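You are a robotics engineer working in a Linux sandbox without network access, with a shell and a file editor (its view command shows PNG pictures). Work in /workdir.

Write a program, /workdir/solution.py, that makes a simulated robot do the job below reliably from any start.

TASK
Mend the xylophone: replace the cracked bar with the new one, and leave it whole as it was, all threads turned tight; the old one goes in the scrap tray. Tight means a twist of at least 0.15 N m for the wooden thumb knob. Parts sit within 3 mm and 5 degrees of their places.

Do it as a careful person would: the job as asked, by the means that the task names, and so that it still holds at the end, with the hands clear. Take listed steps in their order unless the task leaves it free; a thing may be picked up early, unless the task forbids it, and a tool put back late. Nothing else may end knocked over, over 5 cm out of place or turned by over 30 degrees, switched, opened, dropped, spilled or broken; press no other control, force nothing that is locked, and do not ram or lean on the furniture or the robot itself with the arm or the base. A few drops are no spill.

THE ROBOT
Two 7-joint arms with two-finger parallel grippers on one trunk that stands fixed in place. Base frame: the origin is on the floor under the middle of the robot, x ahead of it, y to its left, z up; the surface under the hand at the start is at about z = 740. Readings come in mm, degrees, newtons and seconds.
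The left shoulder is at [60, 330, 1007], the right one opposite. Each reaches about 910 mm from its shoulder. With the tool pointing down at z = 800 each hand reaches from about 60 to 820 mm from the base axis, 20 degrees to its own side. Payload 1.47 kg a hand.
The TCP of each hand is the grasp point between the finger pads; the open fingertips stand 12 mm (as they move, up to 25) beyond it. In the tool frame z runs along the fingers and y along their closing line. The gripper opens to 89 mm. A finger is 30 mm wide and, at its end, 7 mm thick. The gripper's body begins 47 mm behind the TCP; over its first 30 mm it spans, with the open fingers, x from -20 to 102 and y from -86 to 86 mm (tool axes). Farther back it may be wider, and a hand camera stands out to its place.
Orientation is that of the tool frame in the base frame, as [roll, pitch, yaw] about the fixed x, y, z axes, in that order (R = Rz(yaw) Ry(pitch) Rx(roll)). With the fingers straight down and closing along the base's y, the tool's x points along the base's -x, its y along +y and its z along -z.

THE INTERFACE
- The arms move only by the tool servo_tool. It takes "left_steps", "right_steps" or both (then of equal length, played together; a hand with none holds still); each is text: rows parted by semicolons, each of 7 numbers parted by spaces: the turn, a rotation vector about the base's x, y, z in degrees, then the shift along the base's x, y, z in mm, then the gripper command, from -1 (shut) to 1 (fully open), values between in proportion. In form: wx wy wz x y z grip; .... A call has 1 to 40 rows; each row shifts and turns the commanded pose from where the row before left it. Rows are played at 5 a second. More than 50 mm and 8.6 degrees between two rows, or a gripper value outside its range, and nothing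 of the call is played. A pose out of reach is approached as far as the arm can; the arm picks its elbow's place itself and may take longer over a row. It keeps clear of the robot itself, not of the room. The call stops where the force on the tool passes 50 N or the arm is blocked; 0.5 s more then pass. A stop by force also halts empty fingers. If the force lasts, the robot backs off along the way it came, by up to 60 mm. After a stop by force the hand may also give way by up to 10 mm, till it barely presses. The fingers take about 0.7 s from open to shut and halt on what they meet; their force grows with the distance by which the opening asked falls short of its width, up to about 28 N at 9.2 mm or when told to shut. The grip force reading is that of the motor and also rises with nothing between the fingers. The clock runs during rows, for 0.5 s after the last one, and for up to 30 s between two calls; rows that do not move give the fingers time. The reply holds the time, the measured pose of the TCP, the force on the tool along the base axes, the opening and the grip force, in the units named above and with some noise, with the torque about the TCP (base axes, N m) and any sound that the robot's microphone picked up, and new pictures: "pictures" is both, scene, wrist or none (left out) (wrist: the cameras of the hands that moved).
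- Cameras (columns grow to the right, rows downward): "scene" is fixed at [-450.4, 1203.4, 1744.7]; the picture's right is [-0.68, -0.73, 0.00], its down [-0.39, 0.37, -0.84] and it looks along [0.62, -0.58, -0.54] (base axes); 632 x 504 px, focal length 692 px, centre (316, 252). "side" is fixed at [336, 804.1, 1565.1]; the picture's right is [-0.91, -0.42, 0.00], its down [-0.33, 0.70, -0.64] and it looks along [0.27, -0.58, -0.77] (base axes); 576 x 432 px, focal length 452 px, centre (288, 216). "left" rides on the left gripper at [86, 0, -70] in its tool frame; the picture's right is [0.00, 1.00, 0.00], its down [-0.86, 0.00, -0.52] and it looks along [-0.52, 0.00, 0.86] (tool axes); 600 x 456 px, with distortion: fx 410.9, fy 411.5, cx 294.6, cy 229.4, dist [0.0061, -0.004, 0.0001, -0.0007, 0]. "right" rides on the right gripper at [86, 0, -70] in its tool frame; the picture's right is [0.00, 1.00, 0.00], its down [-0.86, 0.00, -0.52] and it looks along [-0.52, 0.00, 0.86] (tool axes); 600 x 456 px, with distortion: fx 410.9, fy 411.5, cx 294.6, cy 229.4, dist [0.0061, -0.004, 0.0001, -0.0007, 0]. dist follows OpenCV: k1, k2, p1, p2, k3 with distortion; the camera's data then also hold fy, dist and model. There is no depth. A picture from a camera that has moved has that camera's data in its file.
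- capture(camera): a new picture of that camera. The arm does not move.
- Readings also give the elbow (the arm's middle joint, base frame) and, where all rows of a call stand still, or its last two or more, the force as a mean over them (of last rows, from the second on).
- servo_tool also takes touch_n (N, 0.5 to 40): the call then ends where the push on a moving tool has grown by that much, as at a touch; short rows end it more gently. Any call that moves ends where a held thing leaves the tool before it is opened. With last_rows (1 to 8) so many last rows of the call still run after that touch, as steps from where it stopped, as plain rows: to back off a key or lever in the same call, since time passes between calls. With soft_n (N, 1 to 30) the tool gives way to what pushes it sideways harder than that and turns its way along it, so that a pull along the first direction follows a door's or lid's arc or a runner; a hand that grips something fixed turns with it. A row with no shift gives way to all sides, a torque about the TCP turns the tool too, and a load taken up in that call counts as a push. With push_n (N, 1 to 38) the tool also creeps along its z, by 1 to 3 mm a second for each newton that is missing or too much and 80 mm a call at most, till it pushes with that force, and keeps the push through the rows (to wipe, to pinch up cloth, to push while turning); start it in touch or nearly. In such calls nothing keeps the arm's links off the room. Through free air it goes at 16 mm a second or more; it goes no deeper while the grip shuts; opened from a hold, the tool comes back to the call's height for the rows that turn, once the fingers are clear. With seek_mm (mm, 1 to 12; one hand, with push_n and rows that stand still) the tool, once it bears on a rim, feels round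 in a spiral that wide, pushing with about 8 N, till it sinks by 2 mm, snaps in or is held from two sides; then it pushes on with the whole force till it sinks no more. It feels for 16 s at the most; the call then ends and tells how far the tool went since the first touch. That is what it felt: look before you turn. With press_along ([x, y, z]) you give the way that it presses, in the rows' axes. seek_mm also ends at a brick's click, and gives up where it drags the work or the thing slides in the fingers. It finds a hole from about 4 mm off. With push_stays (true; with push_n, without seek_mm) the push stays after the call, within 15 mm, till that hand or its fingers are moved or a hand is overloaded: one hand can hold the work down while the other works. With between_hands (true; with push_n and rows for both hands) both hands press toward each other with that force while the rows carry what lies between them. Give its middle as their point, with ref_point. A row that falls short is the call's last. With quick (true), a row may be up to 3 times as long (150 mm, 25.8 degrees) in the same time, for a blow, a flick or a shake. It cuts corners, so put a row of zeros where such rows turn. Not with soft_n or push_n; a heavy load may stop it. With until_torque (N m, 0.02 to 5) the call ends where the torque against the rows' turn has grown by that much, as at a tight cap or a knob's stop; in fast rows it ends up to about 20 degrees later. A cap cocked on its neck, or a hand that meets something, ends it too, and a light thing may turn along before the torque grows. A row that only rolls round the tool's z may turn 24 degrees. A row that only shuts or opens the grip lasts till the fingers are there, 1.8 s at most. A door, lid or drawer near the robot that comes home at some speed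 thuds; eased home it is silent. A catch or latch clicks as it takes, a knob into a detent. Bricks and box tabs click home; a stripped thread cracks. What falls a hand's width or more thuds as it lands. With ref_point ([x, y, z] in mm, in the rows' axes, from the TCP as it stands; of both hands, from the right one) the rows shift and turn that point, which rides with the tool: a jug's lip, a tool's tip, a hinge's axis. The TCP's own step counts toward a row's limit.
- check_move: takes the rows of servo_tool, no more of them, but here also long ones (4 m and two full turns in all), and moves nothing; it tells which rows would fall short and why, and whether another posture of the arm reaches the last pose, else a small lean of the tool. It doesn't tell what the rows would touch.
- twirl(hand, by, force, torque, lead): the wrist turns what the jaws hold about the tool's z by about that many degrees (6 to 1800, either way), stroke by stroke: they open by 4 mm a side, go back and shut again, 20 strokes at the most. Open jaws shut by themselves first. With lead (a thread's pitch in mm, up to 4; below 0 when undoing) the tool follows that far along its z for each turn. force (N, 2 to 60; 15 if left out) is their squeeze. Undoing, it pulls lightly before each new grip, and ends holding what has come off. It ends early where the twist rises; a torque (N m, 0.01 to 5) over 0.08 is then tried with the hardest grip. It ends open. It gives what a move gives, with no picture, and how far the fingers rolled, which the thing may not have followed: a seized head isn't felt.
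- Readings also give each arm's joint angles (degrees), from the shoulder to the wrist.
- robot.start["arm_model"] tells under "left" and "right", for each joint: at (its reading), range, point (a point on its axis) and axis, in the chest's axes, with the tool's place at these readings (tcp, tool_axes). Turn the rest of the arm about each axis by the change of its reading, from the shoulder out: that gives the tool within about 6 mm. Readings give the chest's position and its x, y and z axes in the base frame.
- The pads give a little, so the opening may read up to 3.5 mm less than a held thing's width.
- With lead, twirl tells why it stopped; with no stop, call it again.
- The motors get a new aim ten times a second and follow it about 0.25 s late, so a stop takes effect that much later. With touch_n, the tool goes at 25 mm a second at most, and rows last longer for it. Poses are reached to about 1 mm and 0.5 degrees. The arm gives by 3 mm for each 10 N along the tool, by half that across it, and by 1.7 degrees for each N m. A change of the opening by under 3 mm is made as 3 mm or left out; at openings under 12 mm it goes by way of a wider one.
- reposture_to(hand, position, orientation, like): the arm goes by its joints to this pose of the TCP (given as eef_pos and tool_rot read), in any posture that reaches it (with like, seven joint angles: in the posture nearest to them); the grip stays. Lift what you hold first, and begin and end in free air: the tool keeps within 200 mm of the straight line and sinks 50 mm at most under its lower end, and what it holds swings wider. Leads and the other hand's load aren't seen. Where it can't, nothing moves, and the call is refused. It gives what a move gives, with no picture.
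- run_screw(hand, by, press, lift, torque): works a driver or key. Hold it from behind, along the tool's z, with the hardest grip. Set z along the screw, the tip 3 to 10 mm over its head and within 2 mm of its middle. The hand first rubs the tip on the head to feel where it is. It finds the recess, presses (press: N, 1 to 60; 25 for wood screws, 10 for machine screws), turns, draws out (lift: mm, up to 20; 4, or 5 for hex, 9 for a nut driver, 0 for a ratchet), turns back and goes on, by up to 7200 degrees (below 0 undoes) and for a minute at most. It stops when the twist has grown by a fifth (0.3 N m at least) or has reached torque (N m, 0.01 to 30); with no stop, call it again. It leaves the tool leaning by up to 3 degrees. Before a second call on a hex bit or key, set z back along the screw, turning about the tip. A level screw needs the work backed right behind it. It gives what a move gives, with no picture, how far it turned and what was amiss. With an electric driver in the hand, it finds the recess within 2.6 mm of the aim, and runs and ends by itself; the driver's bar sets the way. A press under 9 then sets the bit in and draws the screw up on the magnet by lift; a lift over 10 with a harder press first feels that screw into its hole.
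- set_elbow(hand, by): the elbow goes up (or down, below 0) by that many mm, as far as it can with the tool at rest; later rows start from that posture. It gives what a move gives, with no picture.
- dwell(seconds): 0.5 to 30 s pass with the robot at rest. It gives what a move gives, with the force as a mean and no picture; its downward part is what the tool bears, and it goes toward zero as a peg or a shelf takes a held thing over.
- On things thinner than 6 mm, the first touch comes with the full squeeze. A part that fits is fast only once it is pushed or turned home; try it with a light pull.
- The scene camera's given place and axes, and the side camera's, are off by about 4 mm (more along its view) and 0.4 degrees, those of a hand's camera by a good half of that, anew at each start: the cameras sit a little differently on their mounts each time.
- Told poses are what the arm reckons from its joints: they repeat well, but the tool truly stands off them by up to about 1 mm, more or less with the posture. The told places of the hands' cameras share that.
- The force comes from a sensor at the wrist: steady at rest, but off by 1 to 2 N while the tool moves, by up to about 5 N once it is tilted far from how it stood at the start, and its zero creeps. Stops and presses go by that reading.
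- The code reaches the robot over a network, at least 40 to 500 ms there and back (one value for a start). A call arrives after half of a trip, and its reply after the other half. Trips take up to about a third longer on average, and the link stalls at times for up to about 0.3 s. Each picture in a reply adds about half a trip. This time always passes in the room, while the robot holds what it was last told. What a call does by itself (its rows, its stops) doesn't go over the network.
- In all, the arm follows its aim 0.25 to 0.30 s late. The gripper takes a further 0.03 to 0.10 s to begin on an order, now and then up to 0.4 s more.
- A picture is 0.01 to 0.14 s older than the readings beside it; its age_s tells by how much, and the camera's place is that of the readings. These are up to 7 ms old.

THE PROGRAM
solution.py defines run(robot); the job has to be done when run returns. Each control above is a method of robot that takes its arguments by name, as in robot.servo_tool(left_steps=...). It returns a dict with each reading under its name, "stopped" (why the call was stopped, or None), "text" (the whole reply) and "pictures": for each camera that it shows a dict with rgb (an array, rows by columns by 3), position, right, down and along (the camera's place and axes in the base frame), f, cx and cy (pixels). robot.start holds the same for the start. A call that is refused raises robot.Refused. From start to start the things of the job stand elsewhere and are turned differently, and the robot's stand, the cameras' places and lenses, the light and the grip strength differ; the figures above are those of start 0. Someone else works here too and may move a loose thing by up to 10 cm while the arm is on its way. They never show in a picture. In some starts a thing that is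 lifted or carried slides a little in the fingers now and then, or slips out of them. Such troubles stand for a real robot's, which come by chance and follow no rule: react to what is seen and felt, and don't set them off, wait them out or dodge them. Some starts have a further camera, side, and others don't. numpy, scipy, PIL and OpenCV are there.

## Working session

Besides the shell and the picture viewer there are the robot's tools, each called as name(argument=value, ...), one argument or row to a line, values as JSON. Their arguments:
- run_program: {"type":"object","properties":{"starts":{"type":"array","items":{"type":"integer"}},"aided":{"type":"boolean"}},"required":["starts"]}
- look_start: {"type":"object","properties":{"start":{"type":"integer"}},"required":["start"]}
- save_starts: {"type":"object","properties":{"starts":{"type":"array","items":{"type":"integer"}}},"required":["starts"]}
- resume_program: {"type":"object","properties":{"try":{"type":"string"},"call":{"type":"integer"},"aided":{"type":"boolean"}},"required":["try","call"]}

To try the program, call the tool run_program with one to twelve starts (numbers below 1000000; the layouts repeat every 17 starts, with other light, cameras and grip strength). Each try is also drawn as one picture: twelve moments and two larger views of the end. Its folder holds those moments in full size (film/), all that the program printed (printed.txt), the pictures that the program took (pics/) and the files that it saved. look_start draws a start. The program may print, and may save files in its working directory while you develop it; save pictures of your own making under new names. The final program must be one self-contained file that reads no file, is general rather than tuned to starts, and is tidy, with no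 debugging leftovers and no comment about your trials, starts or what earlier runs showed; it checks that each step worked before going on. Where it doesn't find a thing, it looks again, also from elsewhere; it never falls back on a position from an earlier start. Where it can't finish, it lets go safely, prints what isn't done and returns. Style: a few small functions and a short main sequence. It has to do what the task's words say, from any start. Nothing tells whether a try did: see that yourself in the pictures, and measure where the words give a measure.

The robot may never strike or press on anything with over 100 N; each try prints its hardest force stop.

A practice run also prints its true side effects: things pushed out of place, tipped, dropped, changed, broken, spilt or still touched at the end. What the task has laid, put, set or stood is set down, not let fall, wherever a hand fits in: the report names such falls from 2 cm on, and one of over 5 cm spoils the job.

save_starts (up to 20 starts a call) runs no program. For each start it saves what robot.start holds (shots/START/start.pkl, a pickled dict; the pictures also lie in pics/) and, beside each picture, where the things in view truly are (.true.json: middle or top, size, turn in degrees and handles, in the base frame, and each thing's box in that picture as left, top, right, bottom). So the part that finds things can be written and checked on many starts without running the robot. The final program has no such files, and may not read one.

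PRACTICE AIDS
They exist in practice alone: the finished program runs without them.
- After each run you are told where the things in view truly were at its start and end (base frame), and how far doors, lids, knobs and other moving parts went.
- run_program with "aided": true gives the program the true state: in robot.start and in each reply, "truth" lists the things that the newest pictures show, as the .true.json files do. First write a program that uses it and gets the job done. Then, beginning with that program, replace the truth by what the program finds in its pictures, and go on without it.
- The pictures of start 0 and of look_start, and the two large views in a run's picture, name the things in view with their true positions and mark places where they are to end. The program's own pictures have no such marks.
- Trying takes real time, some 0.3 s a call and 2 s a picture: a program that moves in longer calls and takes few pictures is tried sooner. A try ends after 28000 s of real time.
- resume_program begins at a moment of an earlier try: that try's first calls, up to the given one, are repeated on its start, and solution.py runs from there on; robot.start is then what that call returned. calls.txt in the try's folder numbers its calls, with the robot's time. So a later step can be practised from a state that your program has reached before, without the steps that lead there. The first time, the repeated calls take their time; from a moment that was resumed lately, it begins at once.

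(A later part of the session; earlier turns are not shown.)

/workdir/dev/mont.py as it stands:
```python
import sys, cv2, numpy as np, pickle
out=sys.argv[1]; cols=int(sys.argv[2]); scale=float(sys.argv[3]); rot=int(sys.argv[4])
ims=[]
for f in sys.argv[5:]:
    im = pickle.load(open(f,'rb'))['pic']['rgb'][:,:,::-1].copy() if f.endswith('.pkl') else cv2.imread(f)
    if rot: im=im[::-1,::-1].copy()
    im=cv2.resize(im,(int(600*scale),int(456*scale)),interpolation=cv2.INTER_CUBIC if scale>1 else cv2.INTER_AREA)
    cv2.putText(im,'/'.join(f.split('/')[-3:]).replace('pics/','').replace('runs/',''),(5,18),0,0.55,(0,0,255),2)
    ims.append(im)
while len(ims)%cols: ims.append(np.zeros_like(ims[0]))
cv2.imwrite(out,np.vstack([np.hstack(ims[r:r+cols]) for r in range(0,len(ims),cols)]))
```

View /workdir/dev/end060a.png

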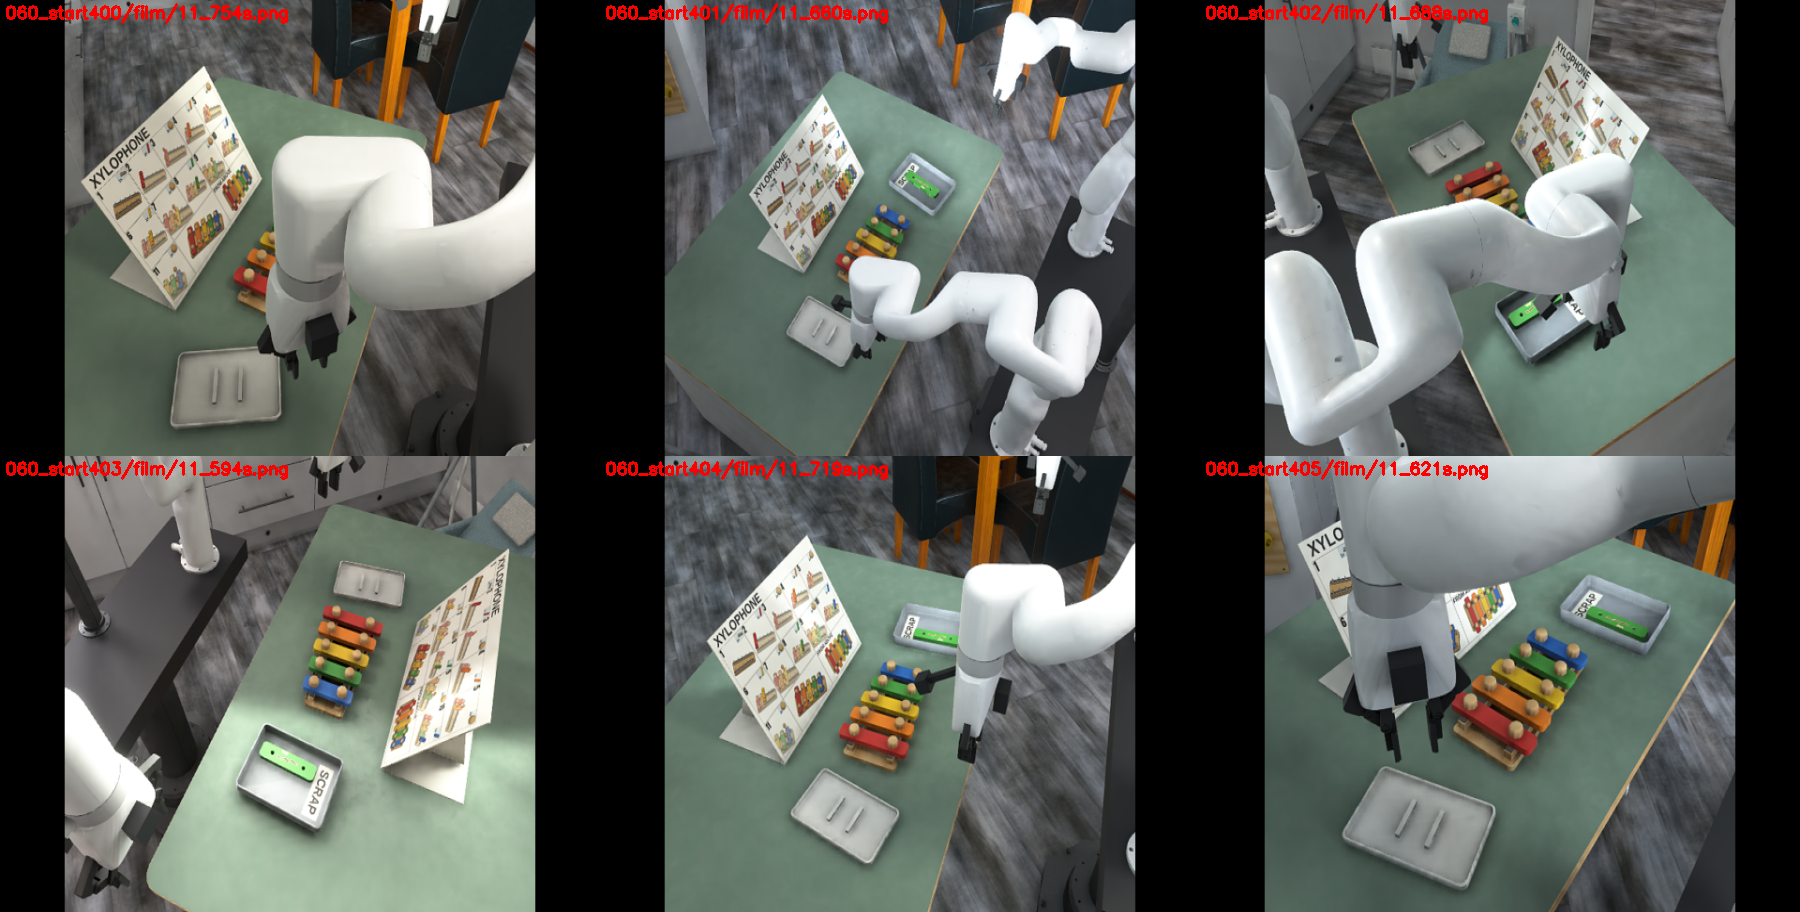

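View /workdir/dev/end060b.png

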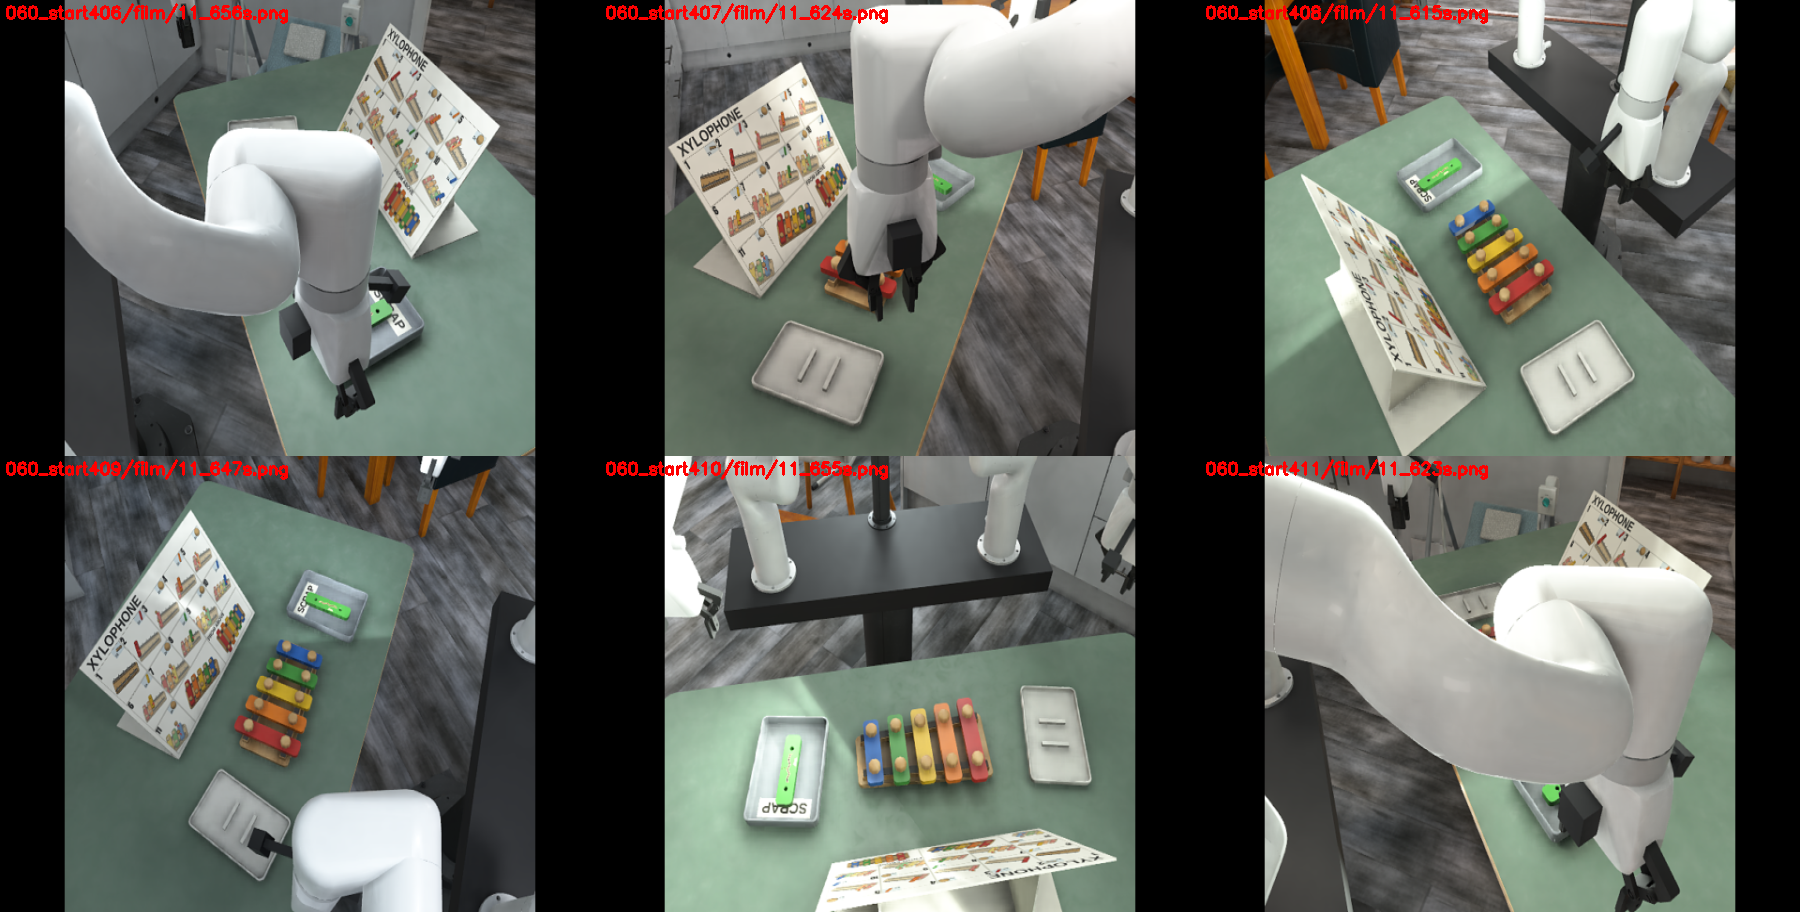

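```bash
cd /workdir && ls runs/060_start400/pics/*right.png; python3 dev/mont.py /workdir/dev/end060c.png 3 1 0 runs/060_start400/pics/167_right.png runs/060_start400/pics/169_right.png runs/060_start400/film/09_*.png; grep -n -i "left the tool" -r runs/060_start410/calls.txt | head; head -c 1500 runs/060_start410/calls.txt
```

```text
runs/060_start400/pics/000_right.png
runs/060_start400/pics/141_right.png
runs/060_start400/pics/143_right.png
runs/060_start400/pics/146_right.png
runs/060_start400/pics/148_right.png
runs/060_start400/pics/151_right.png
runs/060_start400/pics/153_right.png
runs/060_start400/pics/167_right.png
runs/060_start400/pics/169_right.png
1 3.2 s servo_tool
2 5.5 s servo_tool
3 9.5 s reposture_to
4 13.0 s servo_tool
5 13.1 s capture
6 16.7 s servo_tool
7 16.8 s capture
8 21.5 s servo_tool
9 21.6 s capture
10 24.5 s servo_tool
11 24.6 s capture
12 28.6 s servo_tool
13 28.7 s capture
14 30.6 s servo_tool
15 33.6 s servo_tool
16 33.7 s capture
17 35.3 s servo_tool
18 37.4 s servo_tool
19 37.5 s capture
20 39.7 s servo_tool
21 39.9 s capture
22 42.1 s servo_tool
23 47.9 s servo_tool
24 51.0 s servo_tool
25 55.5 s servo_tool
26 59.8 s servo_tool
27 60.8 s servo_tool
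28 65.5 s servo_tool
29 70.2 s servo_tool
30 71.2 s servo_tool
31 76.1 s servo_tool
32 80.0 s servo_tool
33 81.0 s servo_tool
34 85.7 s servo_tool
35 90.4 s servo_tool
36 91.5 s servo_tool
37 95.9 s servo_tool
38 99.8 s servo_tool
39 100.8 s servo_tool
40 105.3 s servo_tool
41 110.0 s servo_tool
42 111.1 s servo_tool
43 115.6 s servo_tool
44 119.9 s servo_tool
45 121.0 s servo_tool
46 125.4 s servo_tool
47 126.9 s servo_tool
48 128.3 s servo_tool
49 129.8 s servo_tool
50 130.9 s servo_tool
51 132.5 s servo_tool
52 138.8 s servo_tool
53 139.8 s servo_tool
54 141.5 s servo_tool
55 145.2 s servo_tool
56 145.3 s capture
57 146.4 s servo_tool
58 148.1 s servo_tool
59 148.2 s capture
60 150.1 s servo_tool
61 152.2 s servo_tool
62 152.3 s capture
63 154.4 s servo_tool
64 154.5 s capture
65 156.7 s servo_tool
66 162.3 s servo_tool
67 163.4 s servo_tool
68 164.5 s servo_tool
69 167.6 s servo_tool
70 172.0 s servo_tool
71 175.9 s servo_tool
72 177.0 s servo_tool
```

View /workdir/dev/end060c.png

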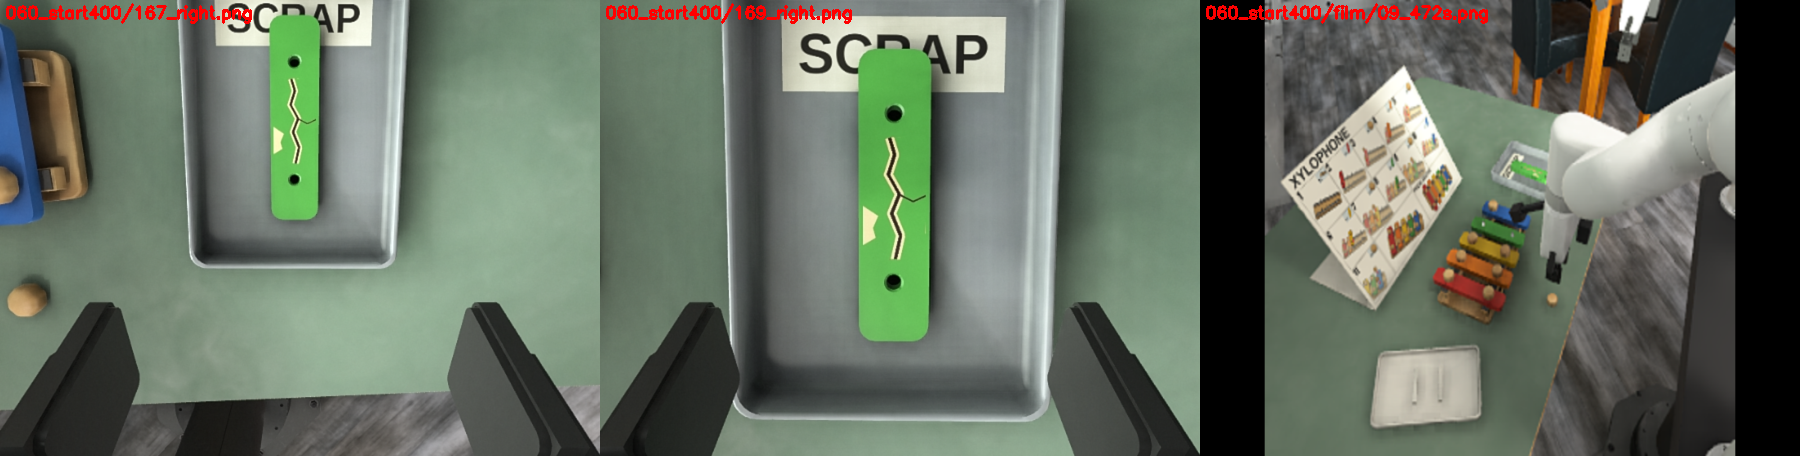

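```bash
cd /workdir && ls runs/060_start410/pics/*.png | xargs -n1 basename | tr '\n' ' '; python3 dev/mont.py /workdir/dev/slip410.png 7 0.45 0 $(ls runs/060_start410/pics/*.png | grep -v 000_ | awk -F/ '{split($4,a,"_"); if (a[1]+0>=100 && a[1]+0<=260) print}')
```

```text
000_left.png 000_right.png 000_scene.png 000_side.png 007_left.png 009_left.png 012_left.png 014_left.png 017_left.png 021_left.png 024_left.png 027_left.png 075_left.png 079_left.png 082_left.png 085_left.png 130_left.png 133_left.png 139_right.png 141_right.png 144_right.png 146_right.png 149_right.png 151_right.png 165_right.png 167_right.png 172_left.png 175_left.png 186_left.png 188_left.png 196_left.png 198_left.png 200_left.png 206_left.png 208_left.png 214_left.png 216_left.png 218_left.png 228_left.png 276_left.png 278_left.png 280_left.png 290_left.png 
```

View /workdir/dev/slip410.png

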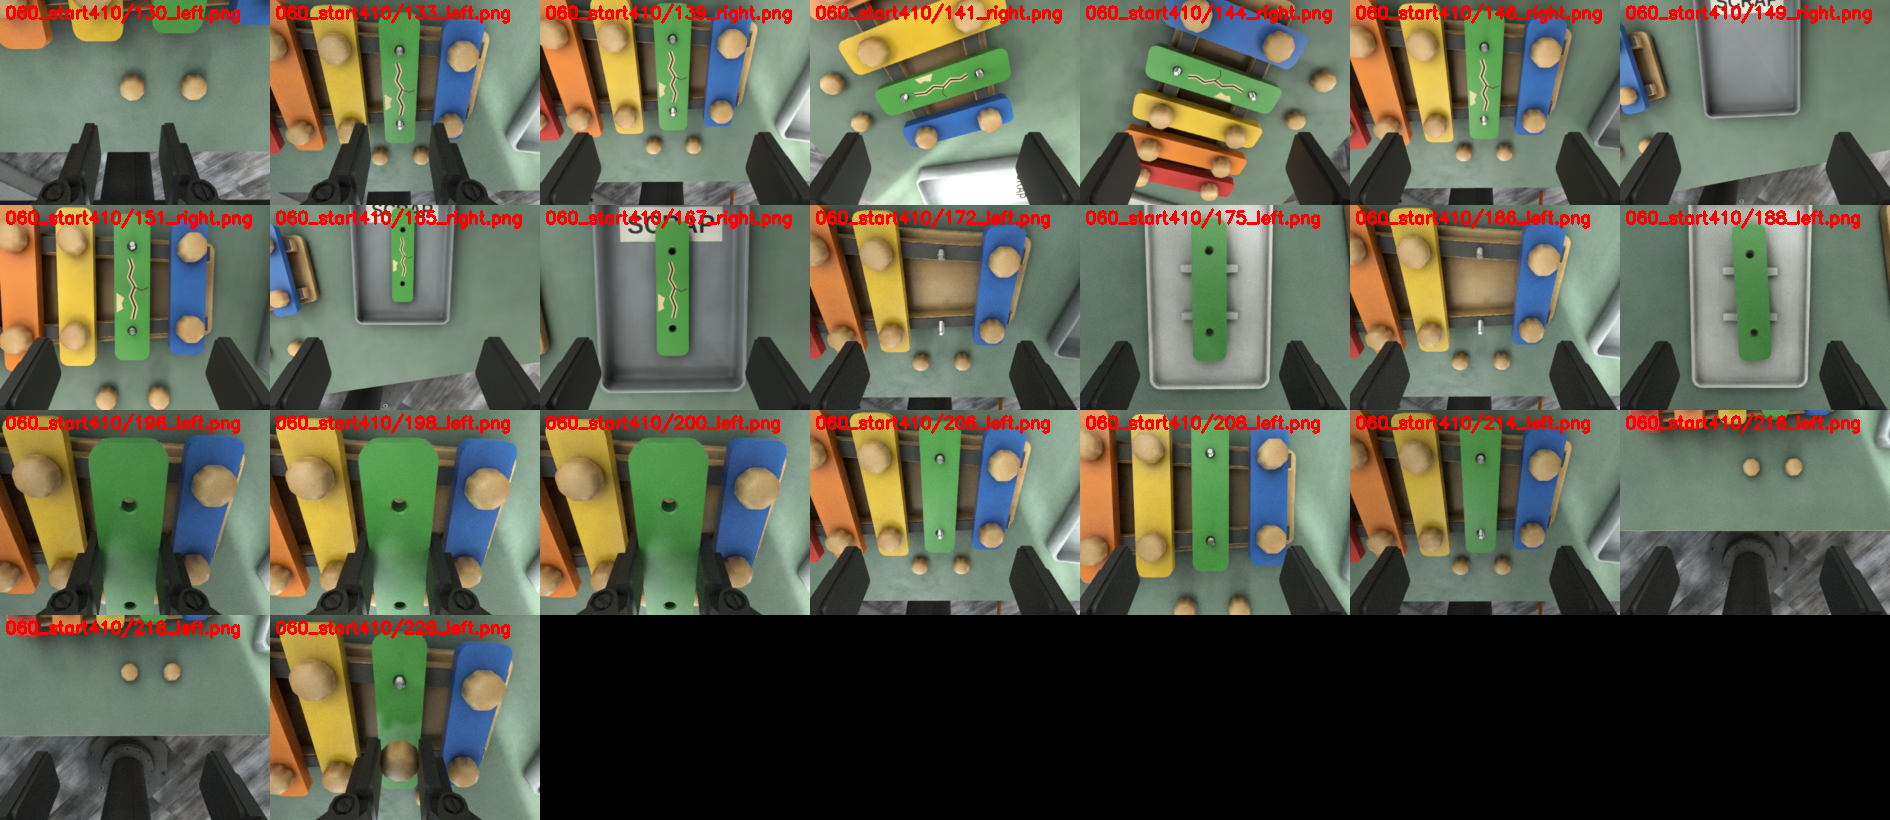

